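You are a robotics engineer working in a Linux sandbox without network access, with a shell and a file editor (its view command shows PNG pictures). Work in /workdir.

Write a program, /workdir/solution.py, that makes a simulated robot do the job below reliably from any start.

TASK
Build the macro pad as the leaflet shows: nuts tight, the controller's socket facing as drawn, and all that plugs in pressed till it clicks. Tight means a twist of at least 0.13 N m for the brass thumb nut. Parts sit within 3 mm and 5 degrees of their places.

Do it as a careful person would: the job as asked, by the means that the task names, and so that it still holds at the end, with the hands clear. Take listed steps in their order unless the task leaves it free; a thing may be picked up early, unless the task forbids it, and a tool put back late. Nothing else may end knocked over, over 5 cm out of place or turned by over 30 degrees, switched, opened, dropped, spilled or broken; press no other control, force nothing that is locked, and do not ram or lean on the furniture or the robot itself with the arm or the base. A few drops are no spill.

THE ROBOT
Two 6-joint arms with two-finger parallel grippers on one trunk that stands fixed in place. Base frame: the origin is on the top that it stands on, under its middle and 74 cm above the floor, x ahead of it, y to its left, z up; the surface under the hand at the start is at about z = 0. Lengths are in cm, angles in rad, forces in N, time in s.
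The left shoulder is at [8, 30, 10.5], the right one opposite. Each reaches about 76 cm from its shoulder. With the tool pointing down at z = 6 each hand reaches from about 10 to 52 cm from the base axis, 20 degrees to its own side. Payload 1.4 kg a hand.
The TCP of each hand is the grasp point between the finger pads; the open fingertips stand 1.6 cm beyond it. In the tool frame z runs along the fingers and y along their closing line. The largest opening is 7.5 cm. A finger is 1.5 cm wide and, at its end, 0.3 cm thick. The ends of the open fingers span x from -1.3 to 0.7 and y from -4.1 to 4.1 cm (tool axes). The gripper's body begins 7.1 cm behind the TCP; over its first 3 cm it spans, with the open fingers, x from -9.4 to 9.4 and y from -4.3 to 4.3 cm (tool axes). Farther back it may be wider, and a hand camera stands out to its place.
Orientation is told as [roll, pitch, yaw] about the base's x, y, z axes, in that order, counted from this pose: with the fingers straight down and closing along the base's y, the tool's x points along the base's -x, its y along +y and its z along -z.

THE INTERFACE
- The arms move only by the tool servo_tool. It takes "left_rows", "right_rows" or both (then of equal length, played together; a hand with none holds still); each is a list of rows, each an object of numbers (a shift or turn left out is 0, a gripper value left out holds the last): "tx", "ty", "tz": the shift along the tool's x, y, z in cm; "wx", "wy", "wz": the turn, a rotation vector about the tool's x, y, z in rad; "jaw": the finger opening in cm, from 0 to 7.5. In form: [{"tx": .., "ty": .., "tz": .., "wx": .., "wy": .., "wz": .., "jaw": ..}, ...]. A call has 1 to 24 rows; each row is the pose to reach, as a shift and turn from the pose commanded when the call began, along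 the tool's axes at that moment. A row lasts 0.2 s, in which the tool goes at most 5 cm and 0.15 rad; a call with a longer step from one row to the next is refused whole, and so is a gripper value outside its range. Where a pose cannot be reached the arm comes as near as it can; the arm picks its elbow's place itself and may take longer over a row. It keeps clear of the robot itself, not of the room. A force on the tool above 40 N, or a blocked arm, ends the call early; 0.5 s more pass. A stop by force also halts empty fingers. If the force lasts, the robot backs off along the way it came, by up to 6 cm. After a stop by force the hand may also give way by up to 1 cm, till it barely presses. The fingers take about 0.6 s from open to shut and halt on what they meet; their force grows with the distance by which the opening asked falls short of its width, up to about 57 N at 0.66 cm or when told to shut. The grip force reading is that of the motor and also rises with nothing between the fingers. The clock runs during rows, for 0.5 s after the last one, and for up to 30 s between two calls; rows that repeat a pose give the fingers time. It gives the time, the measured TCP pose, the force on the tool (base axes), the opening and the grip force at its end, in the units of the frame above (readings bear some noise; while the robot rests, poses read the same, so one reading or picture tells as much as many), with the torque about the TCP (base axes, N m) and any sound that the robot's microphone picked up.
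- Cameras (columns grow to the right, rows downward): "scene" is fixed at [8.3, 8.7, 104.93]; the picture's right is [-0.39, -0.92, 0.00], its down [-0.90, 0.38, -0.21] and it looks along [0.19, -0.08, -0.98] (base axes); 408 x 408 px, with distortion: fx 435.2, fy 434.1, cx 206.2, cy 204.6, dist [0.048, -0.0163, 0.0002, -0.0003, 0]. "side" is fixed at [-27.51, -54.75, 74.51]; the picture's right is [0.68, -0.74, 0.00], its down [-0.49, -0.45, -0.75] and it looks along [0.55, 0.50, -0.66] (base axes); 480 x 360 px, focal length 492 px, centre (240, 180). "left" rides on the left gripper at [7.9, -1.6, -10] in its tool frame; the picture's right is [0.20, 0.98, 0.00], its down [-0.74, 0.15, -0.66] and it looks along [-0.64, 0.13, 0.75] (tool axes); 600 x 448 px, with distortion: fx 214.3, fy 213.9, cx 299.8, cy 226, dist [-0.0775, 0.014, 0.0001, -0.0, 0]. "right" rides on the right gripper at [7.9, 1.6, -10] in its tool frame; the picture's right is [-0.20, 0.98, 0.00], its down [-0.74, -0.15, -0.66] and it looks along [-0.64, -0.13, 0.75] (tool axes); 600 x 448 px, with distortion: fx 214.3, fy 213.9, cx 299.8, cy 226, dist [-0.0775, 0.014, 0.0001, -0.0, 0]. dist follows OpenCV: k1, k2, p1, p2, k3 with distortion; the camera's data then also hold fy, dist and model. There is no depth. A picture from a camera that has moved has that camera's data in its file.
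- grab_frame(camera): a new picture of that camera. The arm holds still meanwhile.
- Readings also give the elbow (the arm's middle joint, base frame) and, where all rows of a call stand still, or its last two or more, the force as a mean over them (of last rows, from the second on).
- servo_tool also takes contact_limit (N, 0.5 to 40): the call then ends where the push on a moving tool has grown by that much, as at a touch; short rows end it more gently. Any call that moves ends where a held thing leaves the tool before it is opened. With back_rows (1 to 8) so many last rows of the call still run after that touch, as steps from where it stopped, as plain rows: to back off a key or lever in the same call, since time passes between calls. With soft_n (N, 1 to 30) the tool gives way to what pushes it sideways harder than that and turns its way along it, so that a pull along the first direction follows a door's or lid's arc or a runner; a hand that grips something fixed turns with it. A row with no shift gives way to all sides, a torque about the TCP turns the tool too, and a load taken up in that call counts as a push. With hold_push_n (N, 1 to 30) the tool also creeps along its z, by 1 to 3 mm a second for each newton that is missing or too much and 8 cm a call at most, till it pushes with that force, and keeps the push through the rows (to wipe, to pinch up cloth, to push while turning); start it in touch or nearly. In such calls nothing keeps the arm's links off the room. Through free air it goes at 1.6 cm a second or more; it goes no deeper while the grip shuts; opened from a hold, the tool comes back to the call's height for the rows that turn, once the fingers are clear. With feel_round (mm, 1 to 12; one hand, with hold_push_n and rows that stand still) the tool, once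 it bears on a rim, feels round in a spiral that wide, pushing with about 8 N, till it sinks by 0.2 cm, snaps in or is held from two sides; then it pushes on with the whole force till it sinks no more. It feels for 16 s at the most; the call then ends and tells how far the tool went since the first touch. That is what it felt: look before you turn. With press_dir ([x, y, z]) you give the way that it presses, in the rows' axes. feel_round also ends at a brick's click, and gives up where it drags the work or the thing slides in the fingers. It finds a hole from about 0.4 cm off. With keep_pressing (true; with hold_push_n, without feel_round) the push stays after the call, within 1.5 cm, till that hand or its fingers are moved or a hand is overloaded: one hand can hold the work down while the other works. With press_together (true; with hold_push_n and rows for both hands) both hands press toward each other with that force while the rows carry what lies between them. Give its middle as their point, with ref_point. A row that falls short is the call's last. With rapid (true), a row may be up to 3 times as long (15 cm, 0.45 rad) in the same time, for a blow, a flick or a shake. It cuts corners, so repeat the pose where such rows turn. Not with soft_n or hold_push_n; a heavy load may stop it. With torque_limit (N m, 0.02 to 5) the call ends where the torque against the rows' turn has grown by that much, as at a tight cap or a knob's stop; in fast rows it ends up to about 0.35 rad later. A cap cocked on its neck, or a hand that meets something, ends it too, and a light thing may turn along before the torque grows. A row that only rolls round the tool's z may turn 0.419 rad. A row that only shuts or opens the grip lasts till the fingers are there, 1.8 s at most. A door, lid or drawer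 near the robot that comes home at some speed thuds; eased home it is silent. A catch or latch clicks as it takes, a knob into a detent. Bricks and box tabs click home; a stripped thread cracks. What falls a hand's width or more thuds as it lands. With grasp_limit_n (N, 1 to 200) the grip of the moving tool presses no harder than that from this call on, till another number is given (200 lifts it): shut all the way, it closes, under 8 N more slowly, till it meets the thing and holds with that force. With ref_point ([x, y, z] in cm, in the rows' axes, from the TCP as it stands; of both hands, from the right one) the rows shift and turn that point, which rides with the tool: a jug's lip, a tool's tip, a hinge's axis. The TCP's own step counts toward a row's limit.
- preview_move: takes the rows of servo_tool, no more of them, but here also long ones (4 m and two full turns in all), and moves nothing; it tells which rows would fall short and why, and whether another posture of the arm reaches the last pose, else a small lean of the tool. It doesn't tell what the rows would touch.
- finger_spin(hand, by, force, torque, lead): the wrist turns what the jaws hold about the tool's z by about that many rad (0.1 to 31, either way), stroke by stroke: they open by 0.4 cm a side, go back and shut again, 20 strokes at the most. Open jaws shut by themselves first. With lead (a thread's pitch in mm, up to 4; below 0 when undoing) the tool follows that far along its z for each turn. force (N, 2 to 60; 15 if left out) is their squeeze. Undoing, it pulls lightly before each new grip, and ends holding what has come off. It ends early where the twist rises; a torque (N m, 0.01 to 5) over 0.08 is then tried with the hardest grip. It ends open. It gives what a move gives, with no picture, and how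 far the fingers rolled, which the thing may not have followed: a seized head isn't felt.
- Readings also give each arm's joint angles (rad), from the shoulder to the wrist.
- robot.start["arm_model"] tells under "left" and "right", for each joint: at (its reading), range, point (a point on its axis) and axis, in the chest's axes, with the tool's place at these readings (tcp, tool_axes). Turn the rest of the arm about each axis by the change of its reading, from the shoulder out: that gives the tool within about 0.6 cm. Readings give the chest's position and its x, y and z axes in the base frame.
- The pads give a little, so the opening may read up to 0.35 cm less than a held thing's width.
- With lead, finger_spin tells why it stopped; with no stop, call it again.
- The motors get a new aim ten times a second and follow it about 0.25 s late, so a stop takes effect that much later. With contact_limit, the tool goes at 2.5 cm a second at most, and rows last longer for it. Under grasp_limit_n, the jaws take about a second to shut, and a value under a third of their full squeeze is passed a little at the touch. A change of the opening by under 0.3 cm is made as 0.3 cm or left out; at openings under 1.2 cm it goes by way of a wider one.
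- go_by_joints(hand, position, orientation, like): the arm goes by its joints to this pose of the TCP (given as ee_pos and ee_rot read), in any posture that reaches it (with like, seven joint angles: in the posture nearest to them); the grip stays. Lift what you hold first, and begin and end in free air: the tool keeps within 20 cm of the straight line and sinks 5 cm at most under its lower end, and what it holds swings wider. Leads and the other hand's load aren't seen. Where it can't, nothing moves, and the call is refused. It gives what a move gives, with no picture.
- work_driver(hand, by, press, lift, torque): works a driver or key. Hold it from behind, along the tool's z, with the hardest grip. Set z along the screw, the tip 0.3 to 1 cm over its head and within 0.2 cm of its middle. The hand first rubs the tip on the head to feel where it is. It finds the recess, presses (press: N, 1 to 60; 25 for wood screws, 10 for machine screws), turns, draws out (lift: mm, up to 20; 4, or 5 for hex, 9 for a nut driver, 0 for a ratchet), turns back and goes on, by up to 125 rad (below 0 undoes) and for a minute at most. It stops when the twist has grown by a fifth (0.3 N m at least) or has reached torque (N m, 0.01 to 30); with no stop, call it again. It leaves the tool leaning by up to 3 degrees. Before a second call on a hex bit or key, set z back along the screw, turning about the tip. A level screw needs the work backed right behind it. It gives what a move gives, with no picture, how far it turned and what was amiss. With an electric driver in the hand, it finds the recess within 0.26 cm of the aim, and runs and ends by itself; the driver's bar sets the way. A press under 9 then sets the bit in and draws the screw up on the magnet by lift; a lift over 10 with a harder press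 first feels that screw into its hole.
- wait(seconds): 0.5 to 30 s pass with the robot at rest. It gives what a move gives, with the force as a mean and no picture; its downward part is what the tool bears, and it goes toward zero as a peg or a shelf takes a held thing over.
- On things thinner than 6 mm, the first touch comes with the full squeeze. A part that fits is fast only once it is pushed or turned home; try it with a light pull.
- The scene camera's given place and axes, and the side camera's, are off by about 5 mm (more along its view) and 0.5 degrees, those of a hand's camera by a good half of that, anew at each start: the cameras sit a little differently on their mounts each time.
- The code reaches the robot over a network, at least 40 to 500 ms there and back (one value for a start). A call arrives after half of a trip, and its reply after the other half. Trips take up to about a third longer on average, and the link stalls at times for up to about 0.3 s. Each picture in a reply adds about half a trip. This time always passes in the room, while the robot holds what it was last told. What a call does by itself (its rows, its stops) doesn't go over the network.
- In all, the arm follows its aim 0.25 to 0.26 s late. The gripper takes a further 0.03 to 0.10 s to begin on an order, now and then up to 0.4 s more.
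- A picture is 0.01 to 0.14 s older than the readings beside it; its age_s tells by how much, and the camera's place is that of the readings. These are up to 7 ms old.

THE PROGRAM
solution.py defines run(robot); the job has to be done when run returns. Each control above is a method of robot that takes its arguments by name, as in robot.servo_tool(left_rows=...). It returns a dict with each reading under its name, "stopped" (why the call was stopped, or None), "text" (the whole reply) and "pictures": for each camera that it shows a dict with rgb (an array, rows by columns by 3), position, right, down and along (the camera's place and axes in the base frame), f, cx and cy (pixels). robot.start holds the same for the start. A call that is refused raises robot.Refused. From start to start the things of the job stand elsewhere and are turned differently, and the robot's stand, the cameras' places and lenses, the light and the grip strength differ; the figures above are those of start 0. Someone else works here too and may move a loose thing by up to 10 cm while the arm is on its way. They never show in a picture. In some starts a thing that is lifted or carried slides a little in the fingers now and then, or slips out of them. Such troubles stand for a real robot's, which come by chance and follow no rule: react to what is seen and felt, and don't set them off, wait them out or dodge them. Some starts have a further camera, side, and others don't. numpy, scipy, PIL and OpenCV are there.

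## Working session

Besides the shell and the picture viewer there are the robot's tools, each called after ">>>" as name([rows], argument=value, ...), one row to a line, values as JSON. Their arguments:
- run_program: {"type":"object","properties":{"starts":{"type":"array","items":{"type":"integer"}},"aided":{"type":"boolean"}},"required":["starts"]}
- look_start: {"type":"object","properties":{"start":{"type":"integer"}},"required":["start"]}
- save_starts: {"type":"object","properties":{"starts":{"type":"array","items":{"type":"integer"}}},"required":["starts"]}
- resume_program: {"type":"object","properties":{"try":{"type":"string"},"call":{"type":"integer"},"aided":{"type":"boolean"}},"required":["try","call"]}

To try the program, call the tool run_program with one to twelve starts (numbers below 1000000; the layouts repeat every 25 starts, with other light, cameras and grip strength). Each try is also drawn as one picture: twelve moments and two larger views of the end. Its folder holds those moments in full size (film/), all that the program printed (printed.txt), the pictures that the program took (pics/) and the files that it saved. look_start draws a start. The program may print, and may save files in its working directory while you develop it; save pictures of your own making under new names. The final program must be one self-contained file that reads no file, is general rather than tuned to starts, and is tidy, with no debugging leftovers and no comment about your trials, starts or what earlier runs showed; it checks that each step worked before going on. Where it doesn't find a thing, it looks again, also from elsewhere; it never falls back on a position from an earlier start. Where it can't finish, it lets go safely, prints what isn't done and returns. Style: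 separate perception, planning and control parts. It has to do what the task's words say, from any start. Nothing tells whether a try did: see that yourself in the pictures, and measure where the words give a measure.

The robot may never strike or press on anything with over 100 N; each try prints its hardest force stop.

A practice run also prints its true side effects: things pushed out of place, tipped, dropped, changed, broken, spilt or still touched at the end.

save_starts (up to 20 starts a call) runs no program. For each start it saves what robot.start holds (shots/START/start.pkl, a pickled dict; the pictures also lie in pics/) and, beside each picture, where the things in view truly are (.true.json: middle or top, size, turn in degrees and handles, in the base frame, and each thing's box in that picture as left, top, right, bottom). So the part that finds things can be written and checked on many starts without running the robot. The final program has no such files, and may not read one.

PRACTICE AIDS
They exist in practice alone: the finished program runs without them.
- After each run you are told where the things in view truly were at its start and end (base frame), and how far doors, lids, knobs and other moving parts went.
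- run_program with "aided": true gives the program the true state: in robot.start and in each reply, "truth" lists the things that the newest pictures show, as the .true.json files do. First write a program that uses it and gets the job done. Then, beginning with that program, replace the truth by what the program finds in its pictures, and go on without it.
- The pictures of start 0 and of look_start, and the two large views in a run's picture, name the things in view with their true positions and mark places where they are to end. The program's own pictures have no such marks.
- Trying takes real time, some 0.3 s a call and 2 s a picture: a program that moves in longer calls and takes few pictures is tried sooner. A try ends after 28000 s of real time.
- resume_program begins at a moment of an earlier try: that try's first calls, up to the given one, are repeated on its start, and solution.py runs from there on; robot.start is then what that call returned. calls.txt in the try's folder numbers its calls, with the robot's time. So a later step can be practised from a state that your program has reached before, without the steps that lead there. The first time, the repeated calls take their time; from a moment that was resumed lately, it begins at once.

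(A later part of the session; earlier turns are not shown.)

View /workdir/v/m0.png

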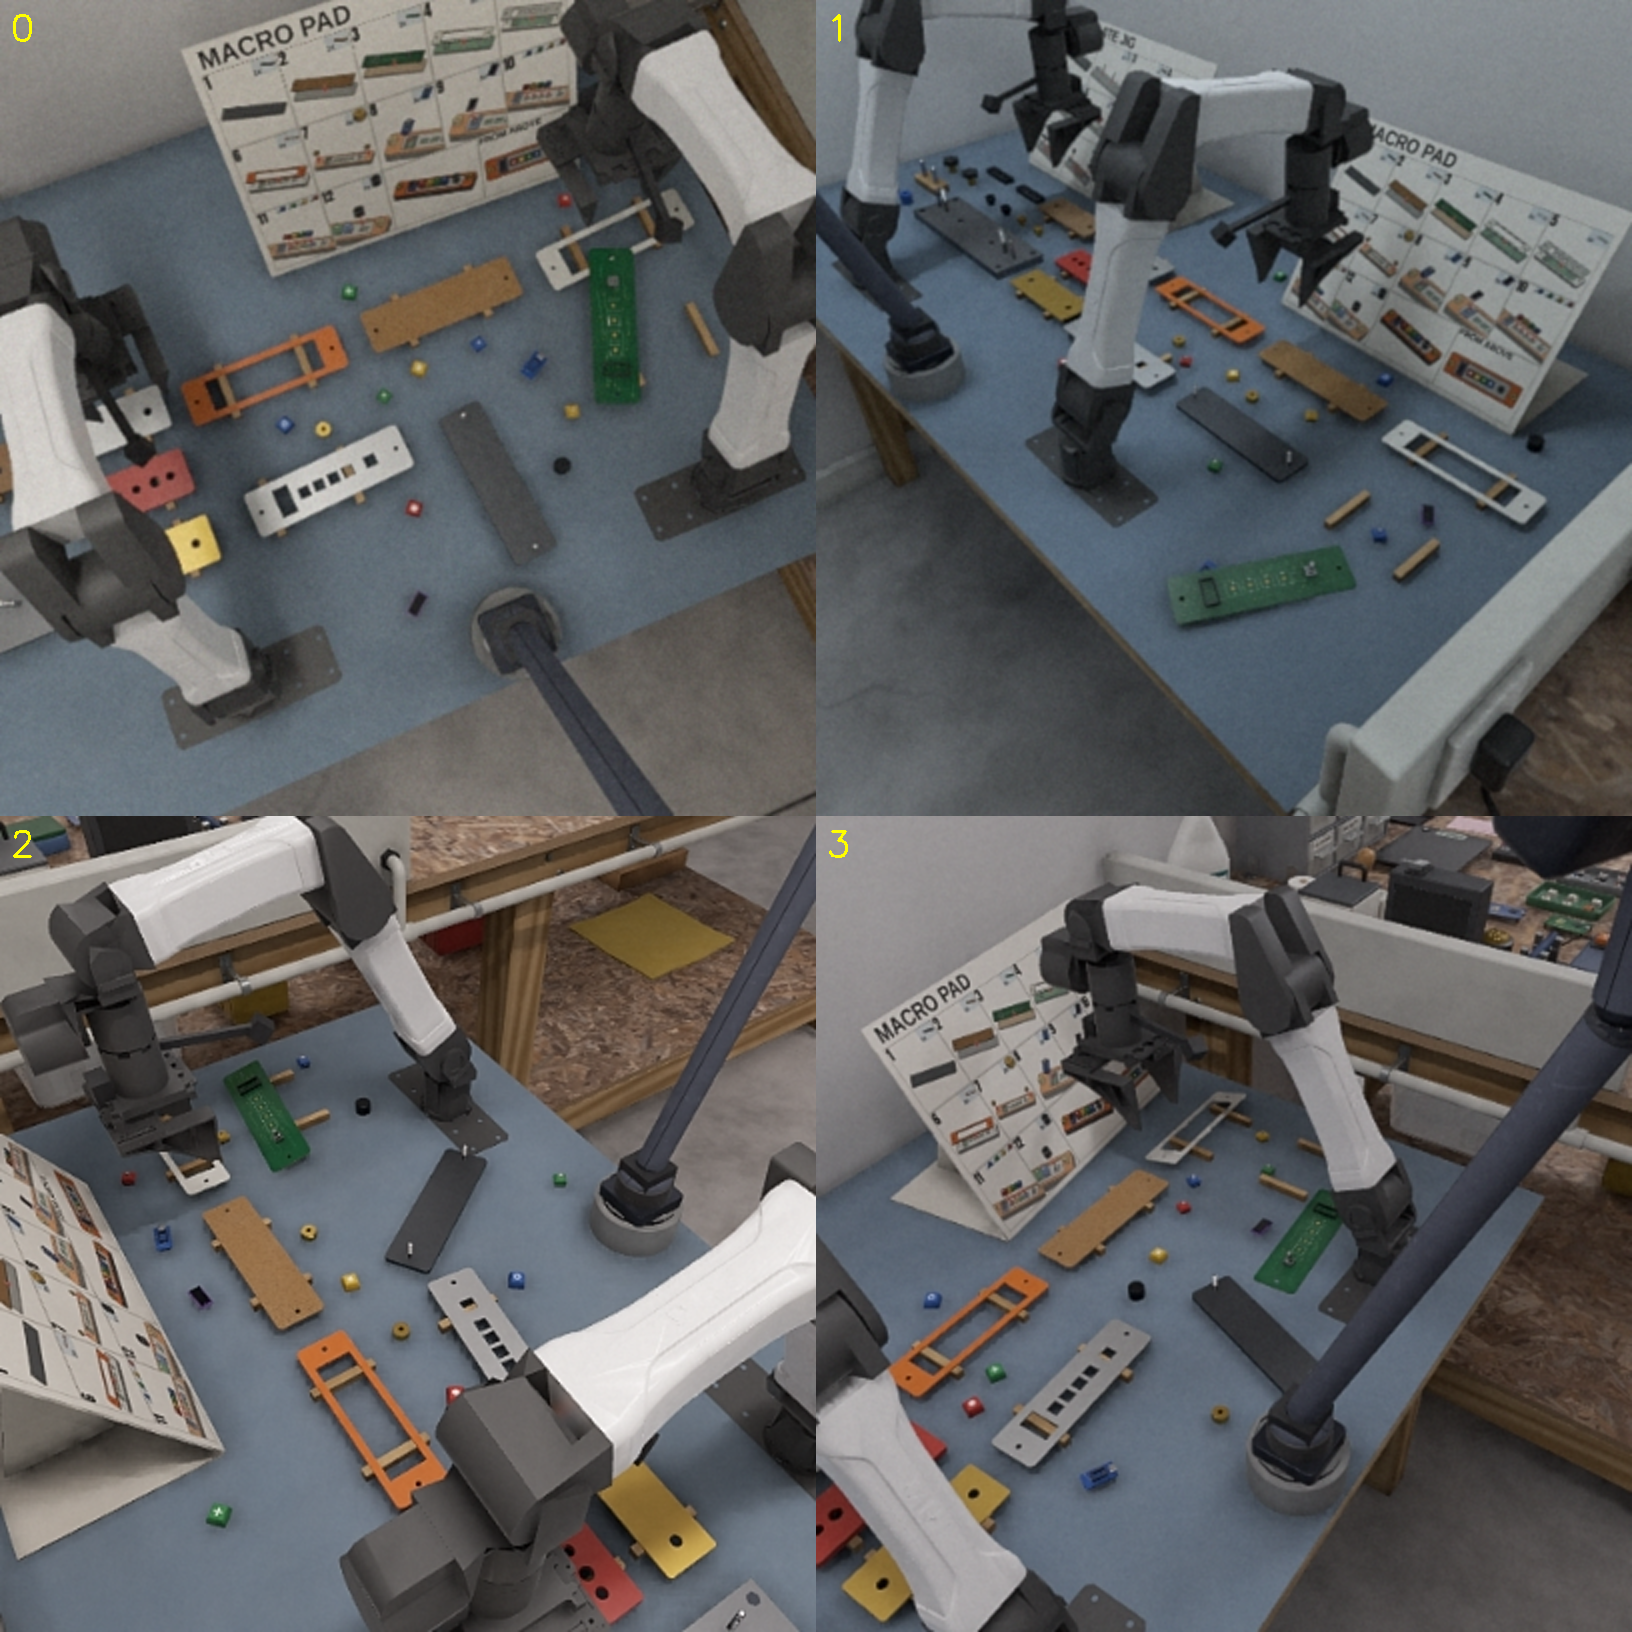

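View /workdir/v/m1.png

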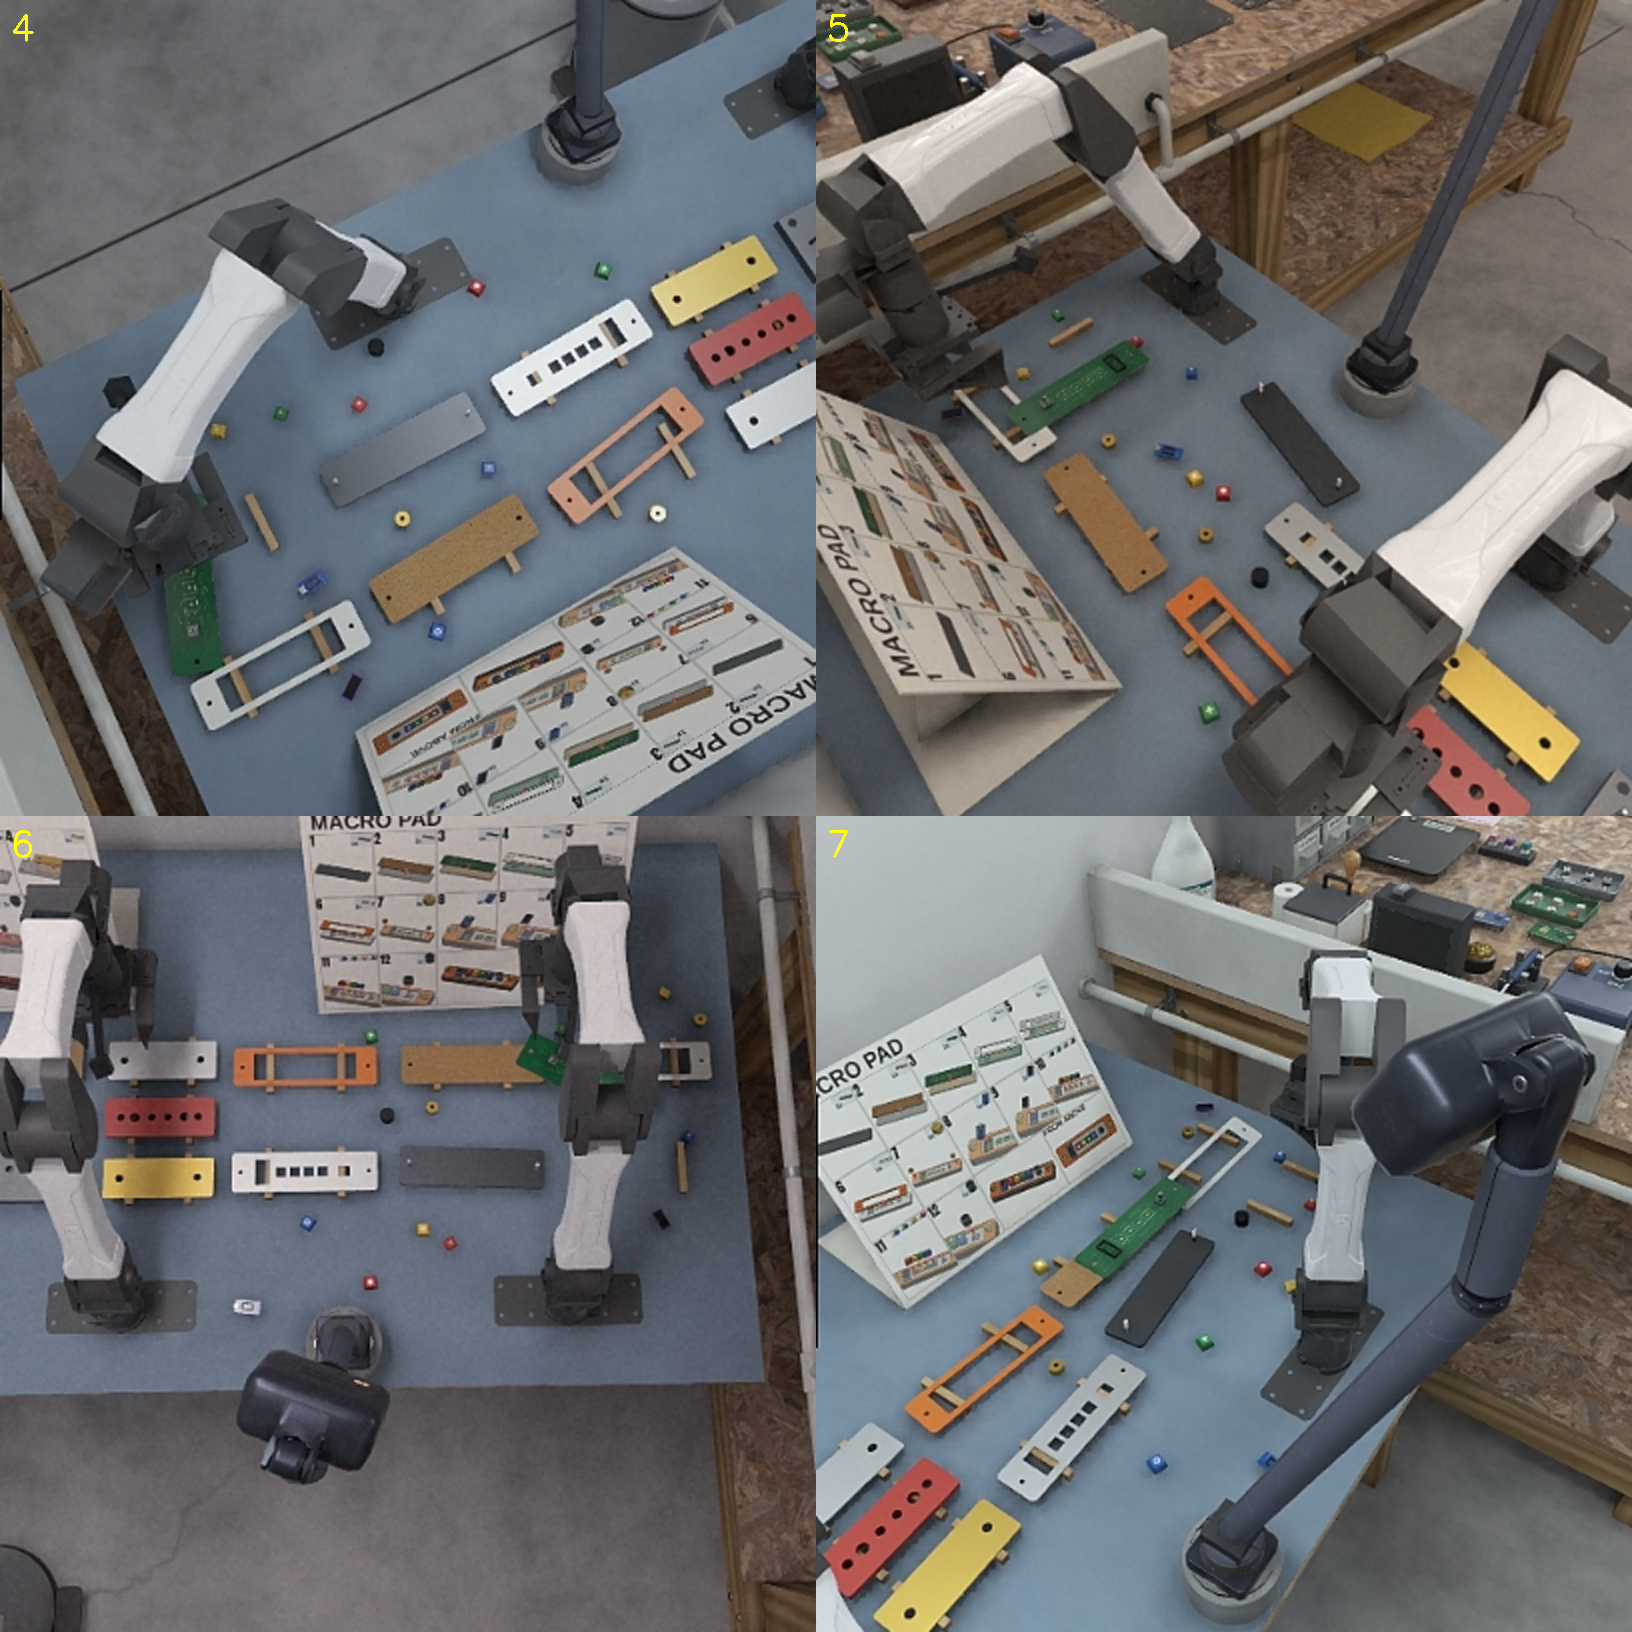

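```bash
cd /workdir; cat > tab.py <<'E'
import json,glob,pickle,collections
import numpy as np
T={}
for i in range(28):
    d={}
    for c in ('scene','side','right','left'):
        try: j=json.load(open(f'shots/{i}/pics/000_{c}.true.json'))
        except: continue
        cnt=collections.Counter()
        for t in j['things']:
            n=t['name']; cnt[n]+=1
            d[n+(str(cnt[n]) if 'nut' in n else '')]=t
    T[i]=d
names=[]
for i in T:
    for n in T[i]:
        if n not in names: names.append(n)
for n in names[:6]:
    print(n)
    print('  '+' | '.join(f"{i}:{t['centre'][0]:.0f},{t['centre'][1]:.0f} y{t['yaw']:.0f}"+(f" t{t['tilt']}" if t['tilt'] else '')+f" z{t['foot_top_z'][0]}" for i in T for t in [T[i].get(n)] if t))
for n in names[6:]:
    print(n, [T[i][n]['size'] for i in T if n in T[i]][0])
    print('  '+' | '.join(f"{i}:{t['centre'][0]:.0f},{t['centre'][1]:.0f}"+(f" t{t['tilt']}" if t['tilt'] else '')+(f" z{t['foot_top_z'][0]}" if t['foot_top_z'][0] else '') for i in T for t in [T[i].get(n)] if t))
E
python3 tab.py
```

```text
macro pad base
  0:17,-5 y5 z0.0 | 1:24,-38 y-90 z0.0 | 2:18,-14 y34 z0.0 | 3:12,-12 y-19 z0.0 | 4:24,-38 y-90 z0.0 | 5:14,-1 y78 z0.0 | 6:25,-18 y-93 z0.0 | 7:29,-27 y-83 z0.0 | 8:24,-9 y-99 z0.0 | 9:24,-18 y-90 z0.0 | 10:25,-30 y-88 z0.0 | 11:15,-62 y-69 z0.0 | 12:23,-21 y-94 z0.0 | 13:10,-15 y12 z0.0 | 14:22,-2 y9 z0.0 | 15:16,-17 y-91 z0.0 | 16:25,-46 y-77 z0.0 | 17:27,-38 y-98 z0.0 | 18:27,-11 y90 z0.0 | 19:24,-18 y-90 z0.0 | 20:24,-42 y-94 z0.0 | 21:26,-19 y-87 z0.0 | 22:19,-14 y-174 z0.0 | 23:12,-17 y178 z0.0 | 24:16,-15 y-10 z0.0 | 25:17,-5 y5 z0.0 | 26:24,-38 y-90 z0.0 | 27:18,-14 y34 z0.0
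cork sheet
  0:40,-8 y-90 z1.2 | 1:40,-38 y-90 z1.2 | 2:40,-18 y-90 z1.2 | 3:40,-18 y-90 z1.2 | 4:38,-39 y-87 z1.2 | 5:40,-8 y-96 z1.2 | 6:40,-18 y-90 z1.2 | 7:38,-27 y-93 z1.2 | 8:41,-7 y-84 z1.2 | 9:40,-18 y-91 z1.2 | 10:40,-28 y-90 z1.2 | 11:41,-37 y-90 z1.2 | 12:38,-18 y-94 z1.2 | 13:40,-18 y-90 t4 z0.9 | 14:40,-8 y-90 z1.2 | 15:40,-27 y-89 z1.2 | 16:40,-43 y-88 z1.2 | 17:42,-39 y-88 z1.2 | 18:40,-8 y-90 z1.2 | 19:40,-18 y-90 z1.2 | 20:39,-43 y-91 z1.2 | 21:40,-18 y-90 z1.2 | 22:40,-8 y-90 z1.2 | 23:40,-17 y-90 z1.2 | 24:40,-8 y-90 z1.2 | 25:40,-8 y-90 z1.2 | 26:40,-38 y-90 z1.2 | 27:40,-18 y-90 z1.2
green circuit board
  0:29,-27 y-23 t1 z1.2 | 1:9,-57 y-27 t7 z0.0 | 2:28,-40 y83 t17 z0.0 | 3:17,-30 y96 z0.0 | 4:27,-67 y-19 t1 z1.1 | 5:30,-27 y0 t1 z1.2 | 6:37,-34 y61 z1.4 | 7:38,-34 y-91 t2 z1.4 | 8:20,-32 y-78 t14 z0.0 | 9:37,-20 y109 z1.4 | 10:16,-50 y38 t7 z0.0 | 11:40,-59 y86 z1.4 | 12:21,-41 y-15 z0.0 | 13:33,-31 y72 t4 z0.0 | 14:26,-34 y116 z1.2 | 15:26,-51 y-74 z1.2 | 16:28,-66 y32 t23 z0.0 | 17:40,-59 y-100 t6 z1.0 | 18:40,-29 y-70 z1.4 | 19:20,-42 y61 t5 z0.0 | 20:25,-74 y-176 t15 z0.0 | 21:21,-44 y165 t9 z0.0 | 22:22,-31 y106 z1.2 | 23:35,-45 y-92 t18 z0.0 | 24:36,-36 y173 t1 z1.2 | 25:29,-27 y-23 t1 z1.2 | 26:9,-57 y-27 t7 z0.0 | 27:28,-40 y83 t17 z0.0
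white spacer
  0:39,-32 y-87 z1.2 | 1:39,-62 y-88 z1.2 | 2:40,-42 y-90 z1.2 | 3:42,-42 y-86 t14 z0.0 | 4:40,-62 y-90 z1.2 | 5:40,-32 y-90 z1.2 | 6:40,-42 y-90 z1.2 | 7:37,-51 y-91 t14 z0.0 | 8:40,-32 y-90 z1.2 | 9:40,-42 y-90 z1.2 | 10:40,-52 y-90 z1.2 | 11:40,-62 y-90 z1.2 | 12:40,-42 y-90 z1.2 | 13:40,-42 y-90 z1.2 | 14:40,-32 y-89 z1.2 | 15:37,-51 y-88 t14 z0.0 | 16:40,-66 y-90 z1.2 | 17:42,-62 y-88 t14 z0.0 | 18:41,-32 y-99 z1.2 | 19:42,-41 y-91 t14 z0.0 | 20:40,-66 y-90 z1.2 | 21:40,-42 y-90 z1.2 | 22:40,-31 y-87 z1.2 | 23:40,-42 y-90 z1.2 | 24:40,-31 y-91 z1.2 | 25:39,-32 y-87 z1.2 | 26:39,-62 y-88 z1.2 | 27:40,-42 y-90 z1.2
macro pad switch plate
  0:24,13 y-87 z1.2 | 1:23,-14 y-89 z1.2 | 2:24,5 y-96 z1.2 | 3:24,5 y-88 z1.2 | 4:24,-15 y-87 z1.2 | 5:24,16 y-90 z1.2 | 6:24,6 y-90 z1.2 | 7:24,-4 y-90 z1.2 | 8:24,16 y-90 z1.2 | 9:24,6 y-90 z1.2 | 10:23,-7 y-90 z1.2 | 11:24,-15 y-90 z1.2 | 12:26,6 y-93 z1.2 | 13:26,5 y-96 z1.2 | 14:24,16 y-90 z1.2 | 15:24,-4 y-90 z1.2 | 16:24,-19 y-93 z1.2 | 17:24,-14 y-90 z1.2 | 18:24,16 y-90 z1.2 | 19:25,5 y-86 z1.2 | 20:23,-20 y-83 z1.2 | 21:25,5 y-89 z1.2 | 22:27,15 y-88 z1.2 | 23:26,5 y-98 z1.2 | 24:27,11 y-90 z1.2 | 25:24,13 y-87 z1.2 | 26:23,-14 y-89 z1.2 | 27:24,5 y-96 z1.2
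orange top frame
  0:40,16 y-90 z1.2 | 1:40,-14 y-90 z1.2 | 2:40,6 y-90 z1.2 | 3:40,6 y-90 z1.2 | 4:37,-15 y-80 z1.2 | 5:39,15 y-92 z1.2 | 6:40,6 y-90 z1.2 | 7:38,-5 y-96 z1.2 | 8:38,16 y-91 z1.2 | 9:38,5 y-86 z1.2 | 10:42,-5 y-106 z1.2 | 11:41,-16 y-90 z1.2 | 12:39,5 y-94 z1.2 | 13:40,6 y-90 z1.2 | 14:40,16 y-90 z1.2 | 15:41,-5 y-90 z1.2 | 16:40,-19 y-90 z1.2 | 17:40,-14 y-90 z1.2 | 18:42,16 y-94 t14 z0.0 | 19:40,6 y-90 z1.2 | 20:43,-19 y-90 t14 z0.0 | 21:40,6 y-90 z1.2 | 22:36,16 y-87 t14 z0.0 | 23:40,6 y-90 z1.2 | 24:38,15 y-90 t14 z0.0 | 25:40,16 y-90 z1.2 | 26:40,-14 y-90 z1.2 | 27:40,6 y-90 z1.2
brass thumb nut1 [1.8, 1.8, 1.3]
  0:47,-38 | 1:30,-34 | 2:33,-19 | 3:17,-50 | 4:32,-42 | 5:32,-17 | 6:46,-51 | 7:44,-54 | 8:34,-42 | 9:21,-44 | 10:47,-50 | 11:14,-40 | 12:33,-53 | 13:23,-16 | 14:52,-38 | 15:25,-33 | 16:47,-74 | 17:36,-65 | 18:26,-29 | 19:31,-39 | 20:12,-56 | 21:34,-23 | 22:33,-10 | 23:47,-42 | 24:34,-40 | 25:47,-38 | 26:30,-34 | 27:33,-19
brass thumb nut2 [1.8, 1.8, 1.3]
  0:31,11 | 1:31,-18 | 2:32,-1 | 3:10,-1 | 4:45,-15 | 5:32,2 | 6:33,-12 | 7:31,-10 | 8:31,20 | 9:30,4 | 10:4,-9 | 11:49,-11 | 12:54,3 | 13:51,15 | 14:54,18 | 15:30,-8 | 16:13,-32 | 17:34,-7 | 18:21,-2 | 19:34,-16 | 20:32,-22 | 21:33,4 | 22:33,-0 | 23:30,-12 | 24:24,-6 | 25:31,11 | 26:31,-18 | 27:32,-1
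blue controller board [1.8, 3.5, 1.2]
  0:28,-16 | 1:6,-52 | 2:47,-27 | 3:15,12 | 4:33,-54 | 5:28,-11 | 6:6,13 | 7:3,-13 | 8:10,-8 | 9:32,-28 | 11:35,-18 | 12:31,-15 | 13:9,2 | 14:46,-1 | 15:19,-50 | 16:33,-23 | 17:51,-8 | 18:34,-3 | 19:13,-18 | 20:31,-46 | 21:33,-13 | 22:8,6 | 23:31,-24 | 24:31,-12 | 25:28,-16 | 26:6,-52 | 27:47,-27
small display [1.5, 3.0, 1.0]
  0:7,9 | 1:30,-63 | 2:47,-17 | 3:22,-28 | 4:46,-56 | 5:44,-35 | 6:17,-43 | 7:45,-61 | 8:11,-1 | 9:38,6 | 10:32,-55 | 11:25,-43 | 12:10,3 | 13:19,-44 | 14:42,-20 | 15:7,-9 | 16:50,-69 | 17:17,-61 | 18:18,-2 | 19:32,-20 | 20:16,-46 | 21:15,2 | 22:33,-25 | 23:40,8 | 24:46,-0 | 25:7,9 | 26:30,-63 | 27:47,-17
red key switch [1.6, 1.6, 1.5]
  0:46,-28 | 1:29,-22 | 2:47,-39 | 3:33,-26 | 4:17,-40 | 5:18,-29 | 6:14,-14 | 7:20,-51 | 8:17,-1 | 9:12,-26 | 10:18,-22 | 11:22,-39 | 12:7,-17 | 13:24,-10 | 14:25,-18 | 15:46,-27 | 16:14,-64 | 17:35,-35 | 18:32,2 | 19:19,-15 | 20:31,-33 | 21:16,-35 | 22:33,-15 | 23:46,-45 | 24:33,-44 | 25:46,-28 | 26:29,-22 | 27:47,-39
yellow key switch [1.6, 1.6, 1.5]
  0:21,-17 | 1:33,-42 | 2:34,-40 | 3:33,-45 | 4:12,-56 | 5:34,-35 | 6:50,-46 | 7:15,-36 | 8:45,-40 | 9:45,-39 | 10:32,-32 | 11:32,-58 | 13:28,-15 | 14:14,-13 | 15:13,-42 | 16:14,-77 | 17:19,-32 | 18:15,-42 | 19:31,-25 | 20:29,-58 | 21:15,-26 | 22:29,-35 | 23:24,-32 | 24:28,-29 | 25:21,-17 | 26:33,-42 | 27:34,-40
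green key switch [1.6, 1.6, 1.5]
  0:32,3 | 1:18,-40 | 2:3,-10 | 3:28,-38 | 4:14,-49 | 5:24,-41 | 6:45,-31 | 7:44,-43 | 8:30,13 | 9:30,-6 | 10:30,-41 | 11:19,-43 | 12:47,-0 | 13:24,-21 | 14:46,-34 | 15:27,-38 | 16:34,-29 | 17:9,-71 | 18:24,-44 | 19:12,-8 | 20:45,-43 | 21:21,-39 | 22:24,-2 | 23:21,-43 | 24:19,-8 | 25:32,3 | 26:18,-40 | 27:3,-10
blue key switch [1.6, 1.6, 1.5]
  0:33,-10 | 1:24,-61 | 2:18,-48 | 3:35,-31 | 4:31,-30 | 5:17,-19 | 6:29,-48 | 7:29,-58 | 8:50,-28 | 9:14,-36 | 10:15,-29 | 11:25,-37 | 12:29,-50 | 13:20,-48 | 14:20,-22 | 15:21,-36 | 16:20,-33 | 17:8,-46 | 18:18,-27 | 19:36,-31 | 20:16,-54 | 21:28,-35 | 22:21,-0 | 23:24,-43 | 24:31,-32 t7 | 25:33,-10 | 26:24,-61 | 27:18,-48
red keycap [1.8, 1.8, 1.1]
  0:18,5 | 1:16,-10 | 2:31,8 | 3:32,13 | 4:10,-20 | 5:27,-2 | 6:9,-3 | 7:19,-37 | 8:16,12 | 9:14,-8 | 10:34,-37 | 11:33,-19 | 12:31,-23 | 13:39,6 | 14:33,-13 | 15:34,-29 | 16:47,-32 | 17:32,-18 | 18:15,-16 | 19:34,-7 | 20:6,-45 | 21:11,-17 | 22:14,7 | 23:34,4 | 24:9,14 | 25:18,5 | 26:16,-10 | 27:31,8
yellow keycap [1.8, 1.8, 1.1]
  0:33,-2 | 1:32,-29 | 2:33,-10 | 3:30,-16 | 5:28,-6 | 6:16,-11 | 7:44,-21 | 8:46,16 | 9:13,3 | 10:31,-28 | 11:35,-34 | 12:50,4 | 13:15,-1 | 14:41,9 | 15:24,-22 | 16:44,-21 | 17:18,-20 | 18:29,23 | 19:45,12 | 20:16,-24 | 21:54,10 | 22:27,-6 | 23:45,-1 | 24:17,0 | 25:33,-2 | 26:32,-29 | 27:33,-10
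green keycap [1.8, 1.8, 1.1]
  4:16,-6 | 10:29,-17 | 12:12,-8
```

```bash
cd /workdir; cat > solution.py <<'E'
import numpy as np, os, sys, time
def run(robot):
    print(os.getcwd(), sys.version, os.cpu_count(), os.listdir('.'), os.path.exists('/workdir/tab.py'))
    print([a for a in dir(robot) if not a.startswith('_')])
    t=time.time()
    r=robot.servo_tool(right_rows=[{'tz':-2*(i+1)} for i in range(5)])
    print(time.time()-t, r['text'], list(r.keys()), list(r['pictures'].keys())); t=time.time()
    r=robot.grab_frame(camera='right')
    print(time.time()-t, r['text'], list(r.keys()), list(r['pictures'].keys())); t=time.time()
    r=robot.preview_move(right_rows=[{'tx':-60}])
    print(time.time()-t, r['text'], list(r.keys())); t=time.time()
    r=robot.go_by_joints(hand='right',position=[35,-20,25],orientation=[0,-0.5,0])
    print(time.time()-t, r['text'], list(r.keys())); t=time.time()
    r=robot.grab_frame(camera='right')
    r=robot.wait(seconds=1)
    print(time.time()-t, r['text'], list(r.keys())); t=time.time()
    r=robot.grab_frame(camera='scene')
    print(time.time()-t)
E
```

```text
(no output)
```

>>> run_program(starts=[0])

```text
start 0: the program ran to its end; ended at 5 s after 7 calls; force stops 0; side effects: none; picture: runs/003_start0/film.png
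truly, at the start (base frame, cm): macro pad base middle [16.6, -5.4, 1.6], turned 5.0 degrees; cork sheet middle [39.6, -8.0, 1.3], turned -90.0 degrees; green circuit board middle [28.8, -26.6, 2.4], turned -23.0 degrees; white spacer middle [39.1, -31.6, 1.3], turned -87.0 degrees; macro pad switch plate middle [24.5, 13.0, 1.4], turned -87.0 degrees; orange top frame middle [39.6, 15.5, 1.4], turned -90.0 degrees; brass thumb nut middle [46.7, -38.0, 0.7], turned -114.0 degrees; brass thumb nut middle [30.6, 11.4, 0.7], turned 44.0 degrees; blue controller board middle [28.1, -15.5, 0.6], turned -151.0 degrees; small display middle [7.1, 9.0, 0.5], turned 38.0 degrees; red key switch middle [46.5, -28.1, 0.8], turned 164.0 degrees; yellow key switch middle [21.0, -17.4, 0.8], turned 162.0 degrees; green key switch middle [31.6, 3.0, 0.8], turned -57.0 degrees; blue key switch middle [33.3, -10.3, 0.8], turned -74.0 degrees; red keycap middle [17.5, 5.0, 0.6], turned 142.0 degrees; yellow keycap middle [33.3, -2.3, 0.6], turned 136.0 degrees
truly, at the end (base frame, cm): macro pad base middle [16.6, -5.4, 1.6], turned 5.0 degrees; cork sheet middle [39.6, -8.0, 1.3], turned -90.0 degrees; green circuit board middle [28.8, -26.6, 2.4], turned -23.0 degrees; white spacer middle [39.1, -31.6, 1.3], turned -87.0 degrees; macro pad switch plate middle [24.5, 13.0, 1.4], turned -87.0 degrees; orange top frame middle [39.6, 15.5, 1.4], turned -90.0 degrees; brass thumb nut middle [46.7, -38.0, 0.7], turned -114.0 degrees; brass thumb nut middle [30.6, 11.4, 0.7], turned 44.0 degrees; blue controller board middle [28.1, -15.5, 0.6], turned -151.0 degrees; small display middle [7.1, 9.0, 0.5], turned 38.0 degrees; red key switch middle [46.5, -28.1, 0.8], turned 164.0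 degrees; yellow key switch middle [21.0, -17.4, 0.8], turned 162.0 degrees; green key switch middle [31.6, 3.0, 0.8], turned -57.0 degrees; blue key switch middle [33.3, -10.3, 0.8], turned -74.0 degrees; red keycap middle [17.5, 5.0, 0.6], turned 142.0 degrees; yellow keycap middle [33.3, -2.3, 0.6], turned 136.0 degrees
 'pictures'] ['right']
0.5690877437591553 right hand would fall short: row 1 (row 1: joint 4 at its end (1 is at the shoulder); short by 59.6 cm and 0.0 rad; no clear posture reaches the last pose from here) ['stopped', 'text', 'right hand would fall short', 'pictures']
1.519914150238037 t: 2.8
left_ee_pos: [39.62, 29.62, 11.26]
left_ee_rot: [-0.007, 0.024, -0.002]
left_contact_force: [1.1, -0.1, -0.3]
left_torque: [-0.01, 0.0, 0.01]
left_width: 7.5
left_finger_force: 0.1
left_joint angles: [0.007, 0.447, 0.0, 1.33, 1.389, 1.564, 0.005]
left_elbow: [19.4, 29.9, 34.3]
right_ee_pos: [34.99, -19.89, 25.51]
right_ee_rot: [0.011, -0.513, 0.002]
right_contact_force: [-0.6, -0.4, -1.2]
right_torque: [-0.01, -0.01, 0.04]
right_width: 7.5
right_finger_force: 0.0
right_joint angles: [0.382, -0.044, 0.0, 1.367, 1.333, 1.745, 0.335]
right_elbow: [6.79, -29.72, 36.9]
chest position: [0.01, -0.01, 10.5]
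chest axes: [[1.0, -0.0001, 0.0], [0.0001, 1.0, 0.0], [0.0, 0.0, 1.0]] ['stopped', 'text', 't', 'left_ee_pos', 'left_ee_rot', 'left_contact_force', 'left_torque', 'left_width', 'left_finger_force', 'left_joint angles', 'left_elbow', 'right_ee_pos', 'right_ee_rot', 'right_contact_force', 'right_torque', 'right_width', 'right_finger_force', 'right_joint angles', 'right_elbow', 'chest position', 'chest axes', 'pictures']
3.006690740585327 t: 4.8
left_ee_pos: [39.62, 29.63, 11.25]
left_ee_rot: [-0.007, 0.024, 0.0]
left_contact_force: [-0.7, -0.1, -0.6]
left_mean force: [0.07, -0.11, -0.09]
left_torque: [0.02, 0.0, 0.0]
left_width: 7.5
left_finger_force: 0.1
left_joint angles: [0.007, 0.447, 0.0, 1.33, 1.389, 1.564, 0.005]
left_elbow: [19.4, 29.9, 34.3]
right_ee_pos: [34.99, -19.92, 25.49]
right_ee_rot: [0.009, -0.512, 0.002]
right_contact_force: [0.3, -0.3, 1.4]
right_mean force: [-0.26, -0.33, 0.43]
right_torque: [0.01, -0.03, 0.06]
right_width: 7.5
right_finger_force: 0.1
right_joint angles: [0.382, -0.044, 0.0, 1.367, 1.333, 1.744, 0.335]
right_elbow: [6.79, -29.72, 36.9]
chest position: [0.01, -0.01, 10.5]
chest axes: [[1.0, 0.0, 0.0], [0.0, 1.0, 0.0], [0.0, 0.0, 1.0]] ['stopped', 'text', 't', 'left_ee_pos', 'left_ee_rot', 'left_contact_force', 'left_mean force', 'left_torque', 'left_width', 'left_finger_force', 'left_joint angles', 'left_elbow', 'right_ee_pos', 'right_ee_rot', 'right_contact_force', 'right_mean force', 'right_torque', 'right_width', 'right_finger_force', 'right_joint angles', 'right_elbow', 'chest position', 'chest axes', 'pictures']
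0.9754350185394287
```

```bash
cd /workdir; ls -R runs/003_start0; cat runs/003_start0/calls.txt; grep -v '^left_\|^chest' runs/003_start0/printed.txt | cut -c1-600 | head -40
```

```text
runs/003_start0:
calls.txt
film
film.png
pics
printed.txt
solution.py

runs/003_start0/film:
00_0s.png
01_0s.png
02_0s.png
03_5s.png
04_5s.png
05_5s.png
06_5s.png
07_5s.png
08_5s.png
09_5s.png
10_5s.png
11_5s.png

runs/003_start0/pics:
000_left.json
000_left.png
000_right.json
000_right.png
000_scene.json
000_scene.png
000_side.json
000_side.png
002_right.json
002_right.png
005_right.json
005_right.png
007_scene.json
007_scene.png
1 1.0 s servo_tool
2 1.3 s grab_frame
3 1.6 s preview_move
4 2.8 s go_by_joints
5 3.0 s grab_frame
6 4.8 s wait
7 5.0 s grab_frame
/workdir/runs/003_start0 3.13.15 (main, Aug  5 2026, 12:25:43) [GCC 15.3.0] 2 ['.link', 'solution.py', 'printed.txt', 'pics'] True
['Refused', 'start']
1.1828508377075195 t: 1.0
right_ee_pos: [39.92, -29.62, 14.54]
right_ee_rot: [0.002, 0.019, -0.012]
right_contact_force: [-0.4, -0.4, 0.0]
right_torque: [-0.01, 0.02, 0.0]
right_width: 7.5
right_finger_force: 0.0
right_joint angles: [0.007, 0.469, 0.0, 1.166, 1.525, 1.567, 0.019]
right_elbow: [19.9, -29.9, 34.09]
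right hand out of reach, approached as far as the arm can: row 2 (row 2: joint 4 at its end (1 is at the shoulder); short by 1.4 cm and 0.0 rad)
right joints allow a turn about the tool's z of: [2.094, -2.094]
1.3062045574188232 taken ['stopped', 'text', 'taken', 'pictures'] ['right']
0.5690877437591553 right hand would fall short: row 1 (row 1: joint 4 at its end (1 is at the shoulder); short by 59.6 cm and 0.0 rad; no clear posture reaches the last pose from here) ['stopped', 'text', 'right hand would fall short', 'pictures']
1.519914150238037 t: 2.8
right_ee_pos: [34.99, -19.89, 25.51]
right_ee_rot: [0.011, -0.513, 0.002]
right_contact_force: [-0.6, -0.4, -1.2]
right_torque: [-0.01, -0.01, 0.04]
right_width: 7.5
right_finger_force: 0.0
right_joint angles: [0.382, -0.044, 0.0, 1.367, 1.333, 1.745, 0.335]
right_elbow: [6.79, -29.72, 36.9]
3.006690740585327 t: 4.8
right_ee_pos: [34.99, -19.92, 25.49]
right_ee_rot: [0.009, -0.512, 0.002]
right_contact_force: [0.3, -0.3, 1.4]
right_mean force: [-0.26, -0.33, 0.43]
right_torque: [0.01, -0.03, 0.06]
right_width: 7.5
right_finger_force: 0.1
right_joint angles: [0.382, -0.044, 0.0, 1.367, 1.333, 1.744, 0.335]
right_elbow: [6.79, -29.72, 36.9]
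0.9754350185394287
```

```bash
cd /workdir; cat > dev.py <<'E'
"""development helpers"""
import numpy as np, cv2, json, pickle
from scipy.spatial.transform import Rotation as Rot
R0=np.diag([-1.,1,-1])
def rpy2R(r): return Rot.from_euler('xyz',r).as_matrix()@R0
def R2rpy(R): return Rot.from_matrix(R@R0).as_euler('xyz')
def loadpic(path):
    j=json.load(open(path+'.json')); j['rgb']=cv2.imread(path+'.png')[:,:,::-1].copy(); return j
def KD(p):
    return np.array([[p['f'],0,p['cx']],[0,p.get('fy',p['f']),p['cy']],[0,0,1.]]), np.array(p.get('dist',[0]*5),float)
def camR(p): return np.array([p['right'],p['down'],p['along']],float).T
def proj(p,X):
    K,D=KD(p); Xc=(np.atleast_2d(X)-np.array(p['position']))@camR(p)
    return cv2.projectPoints(Xc,np.zeros(3),np.zeros(3),K,D)[0].reshape(-1,2)
def ray(p,uv):
    K,D=KD(p); n=cv2.undistortPoints(np.array(uv,float).reshape(-1,1,2),K,D).reshape(-1,2)
    d=np.c_[n,np.ones(len(n))]@camR(p).T; return d/np.linalg.norm(d,axis=1,keepdims=True)
def onplane(p,uv,z=0):
    d=ray(p,uv); o=np.array(p['position']); return o+d*((z-o[2])/d[:,2:3])
def tri(obs):
    A=np.zeros((3,3));b=np.zeros(3)
    for p,uv in obs:
        d=ray(p,uv)[0];M=np.eye(3)-np.outer(d,d);A+=M;b+=M@np.array(p['position'])
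    return np.linalg.solve(A,b)
def montage(ims,cols):
    h=max(i.shape[0] for i in ims); w=max(i.shape[1] for i in ims)
    ims=[cv2.copyMakeBorder(i,0,h-i.shape[0],0,w-i.shape[1],cv2.BORDER_CONSTANT) for i in ims]
    while len(ims)%cols: ims.append(np.zeros_like(ims[0]))
    return np.vstack([np.hstack(ims[i:i+cols]) for i in range(0,len(ims),cols)])
def up(im,s): return cv2.resize(im,None,fx=s,fy=s,interpolation=cv2.INTER_CUBIC)
E
python3 -c "
from dev import *
a=loadpic('shots/0/pics/000_scene'); b=loadpic('shots/0/pics/000_side')
print('BL',tri([(a,np.array([408,415])/3),(b,np.array([777,388])/3)]))
print('TL',tri([(a,np.array([273,75])/3),(b,np.array([912,38])/3)]))
print('BR',onplane(b,np.array([1213,636])/3))
print('mast',onplane(a,np.array([775,945])/3,5))
s=pickle.load(open('shots/0/start.pkl','rb'))
for i in range(25):
    s=pickle.load(open(f'shots/{i}/start.pkl','rb'))
    print(i,[ (k,np.round(v['position']).astype(int).tolist(),round(v['f']),v['rgb'].shape[:2]) for k,v in s['pictures'].items() if k in('scene','side')], s['pictures']['right']['f'], s['pictures']['left']['f'],s['right_ee_pos'], s['chest position'])
"
```

```text
BL [50.79142006  9.82881341  1.68615318]
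TL [65.22401861  9.25381843 27.7173667 ]
BR [[ 50.30210843 -30.82821999   0.        ]]
mast [[ 0.39268364 -0.51864095  5.        ]]
0 [('scene', [8, 9, 105], 435, (408, 408)), ('side', [-28, -55, 75], 492, (360, 480))] 214.3 214.3 [39.84, -29.62, 11.91] [0.01, -0.01, 10.5]
1 [('scene', [-29, -94, 71], 405, (408, 408)), ('side', [36, -106, 71], 400, (360, 480))] 214.3 214.3 [39.81, -29.67, 12.66] [-0.0, 0.0, 10.51]
2 [('scene', [61, 45, 78], 441, (408, 408)), ('side', [-18, 50, 78], 473, (360, 480))] 214.3 214.3 [39.83, -29.63, 12.13] [-0.0, 0.01, 10.5]
3 [('scene', [-23, 46, 78], 450, (408, 408)), ('side', [-19, -77, 71], 404, (360, 480))] 214.3 214.3 [39.94, -29.61, 11.63] [0.0, 0.0, 10.5]
4 [('scene', [43, -46, 112], 476, (408, 408)), ('side', [-11, 43, 89], 494, (360, 480))] 214.3 214.3 [18.9, -62.96, 11.74] [-0.01, -0.0, 10.5]
5 [('scene', [62, 37, 81], 391, (408, 408)), ('side', [-4, 50, 81], 475, (360, 480))] 214.3 214.3 [39.95, -29.63, 11.89] [0.01, 0.02, 10.49]
6 [('scene', [-18, -8, 146], 545, (408, 408)), ('side', [-30, 49, 80], 494, (360, 480))] 214.3 214.3 [40.04, -29.6, 11.65] [-0.01, -0.01, 10.49]
7 [('scene', [-23, 38, 95], 478, (408, 408)), ('side', [50, 40, 95], 494, (360, 480))] 214.3 214.3 [15.79, -54.01, 11.93] [0.01, -0.01, 10.49]
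8 [('scene', [30, 78, 47], 464, (408, 408)), ('side', [7, 15, 105], 474, (360, 480))] 214.3 214.3 [39.86, -29.64, 11.88] [0.0, -0.02, 10.51]
9 [('scene', [-10, 49, 77], 504, (408, 408)), ('side', [-18, -64, 78], 494, (360, 480))] 214.3 214.3 [40.0, -29.63, 13.34] [0.0, -0.01, 10.49]
10 [('scene', [47, 42, 89], 462, (408, 408)), ('side', [-15, -97, 53], 488, (360, 480))] 214.3 214.3 [39.8, -29.66, 11.89] [0.01, 0.0, 10.49]
11 [('scene', [50, 56, 74], 545, (408, 408)), ('side', [-11, 50, 81], 494, (360, 480))] 214.3 214.3 [18.77, -62.83, 11.7] [-0.0, -0.01, 10.52]
12 [('scene', [-28, 38, 69], 545, (408, 408)), ('side', [46, 39, 90], 425, (360, 480))] 214.3 214.3 [39.81, -29.61, 11.95] [-0.01, -0.01, 10.52]
13 [('scene', [-17, -26, 105], 453, (408, 408)), ('side', [-26, 44, 81], 494, (360, 480))] 214.3 214.3 [39.93, -29.65, 11.88] [0.0, -0.01, 10.49]
14 [('scene', [-5, 7, 100], 455, (408, 408)), ('side', [61, 35, 87], 373, (360, 480))] 214.3 214.3 [39.88, -29.67, 11.87] [-0.01, 0.01, 10.5]
15 [('scene', [-45, -110, 79], 545, (408, 408)), ('side', [34, -94, 71], 466, (360, 480))] 214.3 214.3 [39.55, -29.66, 12.5] [0.01, 0.0, 10.5]
16 [('scene', [36, 43, 94], 545, (408, 408)), ('side', [-25, 45, 74], 494, (360, 480))] 214.3 214.3 [18.84, -63.08, 11.76] [-0.01, -0.01, 10.5]
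17 [('scene', [17, -93, 95], 355, (408, 408)), ('side', [-58, -94, 111], 494, (360, 480))] 214.3 214.3 [39.98, -29.7, 11.59] [0.01, 0.01, 10.5]
18 [('scene', [39, 78, 38], 450, (408, 408)), ('side', [-9, 41, 85], 494, (360, 480))] 214.3 214.3 [39.94, -29.65, 11.88] [-0.01, 0.01, 10.5]
19 [('scene', [34, 75, 50], 489, (408, 408)), ('side', [-27, 75, 98], 494, (360, 480))] 214.3 214.3 [39.94, -29.66, 11.87] [-0.0, -0.01, 10.51]
20 [('scene', [-14, -112, 51], 393, (408, 408)), ('side', [50, -24, 116], 450, (360, 480))] 214.3 214.3 [39.86, -29.65, 11.86] [-0.02, 0.0, 10.52]
21 [('scene', [17, 19, 102], 443, (408, 408)), ('side', [-25, 49, 61], 394, (360, 480))] 214.3 214.3 [39.81, -29.68, 11.91] [-0.0, -0.01, 10.5]
22 [('scene', [-7, 16, 100], 430, (408, 408)), ('side', [60, 38, 83], 389, (360, 480))] 214.3 214.3 [39.92, -29.64, 11.86] [-0.01, 0.0, 10.51]
23 [('scene', [37, -24, 144], 545, (408, 408)), ('side', [-24, 52, 70], 420, (360, 480))] 214.3 214.3 [39.89, -29.69, 11.87] [0.0, 0.01, 10.5]
24 [('scene', [18, 1, 105], 398, (408, 408)), ('side', [-2, 53, 76], 459, (360, 480))] 214.3 214.3 [39.79, -29.67, 11.92] [0.02, -0.01, 10.49]
```

```bash
cd /workdir; cat > solution.py <<'E'
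import sys; sys.path.insert(0,'/workdir')
from dev import *
def run(robot):
    robot.servo_tool(right_rows=[{'jaw':7.5}])
    a=-1.06
    R=rpy2R([0,a,0])
    u=np.array([15,0,27.]);u/=np.linalg.norm(u)
    robot.go_by_joints(hand='right',position=[40,-28,25],orientation=[0,a,0])
    for row,s in enumerate((22,14,6)):
        ys=[-27,-19,-11,-3,5]
        if row%2: ys=ys[::-1]
        for y in ys:
            P=np.array([50,y,0.5])+u*s
            tcp=P-R[:,2]*3.8-R[:,0]*5-R[:,1]*1.0
            try:
                r=robot.go_by_joints(hand='right',position=tcp.tolist(),orientation=[0,a,0])
                robot.grab_frame(camera='right'); print(row,y,tcp,r['right_ee_pos'],r['stopped'])
            except robot.Refused as e: print('refused',row,y,e)
E
```

```text
(no output)
```

>>> run_program(starts=[0])

```text
start 0: the program ran to its end; ended at 23 s after 31 calls; force stops 0; side effects: none; picture: runs/004_start0/film.png
truly, at the start (base frame, cm): macro pad base middle [16.6, -5.4, 1.6], turned 5.0 degrees; cork sheet middle [39.6, -8.0, 1.3], turned -90.0 degrees; green circuit board middle [28.8, -26.6, 2.4], turned -23.0 degrees; white spacer middle [39.1, -31.6, 1.3], turned -87.0 degrees; macro pad switch plate middle [24.5, 13.0, 1.4], turned -87.0 degrees; orange top frame middle [39.6, 15.5, 1.4], turned -90.0 degrees; brass thumb nut middle [46.7, -38.0, 0.7], turned -114.0 degrees; brass thumb nut middle [30.6, 11.4, 0.7], turned 44.0 degrees; blue controller board middle [28.1, -15.5, 0.6], turned -151.0 degrees; small display middle [7.1, 9.0, 0.5], turned 38.0 degrees; red key switch middle [46.5, -28.1, 0.8], turned 164.0 degrees; yellow key switch middle [21.0, -17.4, 0.8], turned 162.0 degrees; green key switch middle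 [31.6, 3.0, 0.8], turned -57.0 degrees; blue key switch middle [33.3, -10.3, 0.8], turned -74.0 degrees; red keycap middle [17.5, 5.0, 0.6], turned 142.0 degrees; yellow keycap middle [33.3, -2.3, 0.6], turned 136.0 degrees
truly, at the end (base frame, cm): macro pad base middle [16.6, -5.4, 1.6], turned 5.0 degrees; cork sheet middle [39.6, -8.0, 1.3], turned -90.0 degrees; green circuit board middle [28.8, -26.6, 2.4], turned -23.0 degrees; white spacer middle [39.1, -31.6, 1.3], turned -87.0 degrees; macro pad switch plate middle [24.5, 13.0, 1.4], turned -87.0 degrees; orange top frame middle [39.6, 15.5, 1.4], turned -90.0 degrees; brass thumb nut middle [46.7, -38.0, 0.7], turned -114.0 degrees; brass thumb nut middle [30.6, 11.4, 0.7], turned 44.0 degrees; blue controller board middle [28.1, -15.5, 0.6], turned -151.0 degrees; small display middle [7.1, 9.0, 0.5], turned 38.0 degrees; red key switch middle [46.5, -28.1, 0.8], turned 164.0 degrees; yellow key switch middle [21.0, -17.4, 0.8], turned 162.0 degrees; green key switch middle [31.6, 3.0, 0.8], turned -57.0 degrees; blue key switch middle [33.3, -10.3, 0.8], turned -74.0 degrees; red keycap middle [17.5, 5.0, 0.6], turned 142.0 degrees; yellow keycap middle [33.3, -2.3, 0.6], turned 136.0 degrees
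0 -27 [ 59.81355406 -28.          25.9509514 ] [59.75, -27.96, 25.87] None
0 -19 [ 59.81355406 -20.          25.9509514 ] [59.78, -19.91, 26.01] None
0 -11 [ 59.81355406 -12.          25.9509514 ] [59.72, -11.94, 26.05] None
0 -3 [59.81355406 -4.         25.9509514 ] [59.82, -3.96, 26.27] None
refused 0 5 it found no way there; nothing moved
1 5 [55.92841061  4.         18.95769319] [56.01, 4.26, 18.17] None
1 -3 [55.92841061 -4.         18.95769319] [56.06, -3.97, 18.7] None
1 -11 [ 55.92841061 -12.          18.95769319] [56.08, -12.04, 18.83] None
1 -19 [ 55.92841061 -20.          18.95769319] [56.04, -20.04, 18.75] None
1 -27 [ 55.92841061 -28.          18.95769319] [55.97, -28.07, 18.76] None
2 -27 [ 52.04326716 -28.          11.96443498] [52.13, -28.19, 11.83] None
2 -19 [ 52.04326716 -20.          11.96443498] [52.02, -20.05, 12.06] None
2 -11 [ 52.04326716 -12.          11.96443498] [51.95, -12.0, 12.06] None
2 -3 [52.04326716 -4.         11.96443498] [51.98, -4.05, 12.17] None
2 5 [52.04326716  4.         11.96443498] [51.94, 4.01, 12.18] None
```

```bash
cd /workdir; cat > leaf.py <<'E'
from dev import *
import glob,sys
fs=sorted(glob.glob('runs/004_start0/pics/0*_right.png'))[1:]
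u=np.array([15,0,27.]);u/=np.linalg.norm(u)
out=[]
for f in fs:
    p=loadpic(f[:-4]); c=np.array(p['position'])
    s0=(c-np.array([50,0,.5]))@u+2.0; y0=c[1]
    S=32
    yy,ss=np.meshgrid(y0+(np.arange(-250,250))/-S, s0-np.arange(-150,170)/S)
    X=np.array([50,0,.5])+ss[...,None]*u+yy[...,None]*np.array([0,1.,0])
    uv=proj(p,X.reshape(-1,3)).reshape(*yy.shape,2).astype(np.float32)
    im=cv2.remap(p['rgb'][:,:,::-1],uv[...,0],uv[...,1],cv2.INTER_CUBIC)
    out.append(cv2.convertScaleAbs(im,alpha=1.3))
cv2.imwrite('v/leaf0.png',montage([out[i] for i in (3,2,1,0,4,5,6,7,8)],3))
cv2.imwrite('v/leaf1.png',montage([out[i] for i in (13,12,11,10,9)],3))
E
python3 leaf.py
```

```text
(no output)
```

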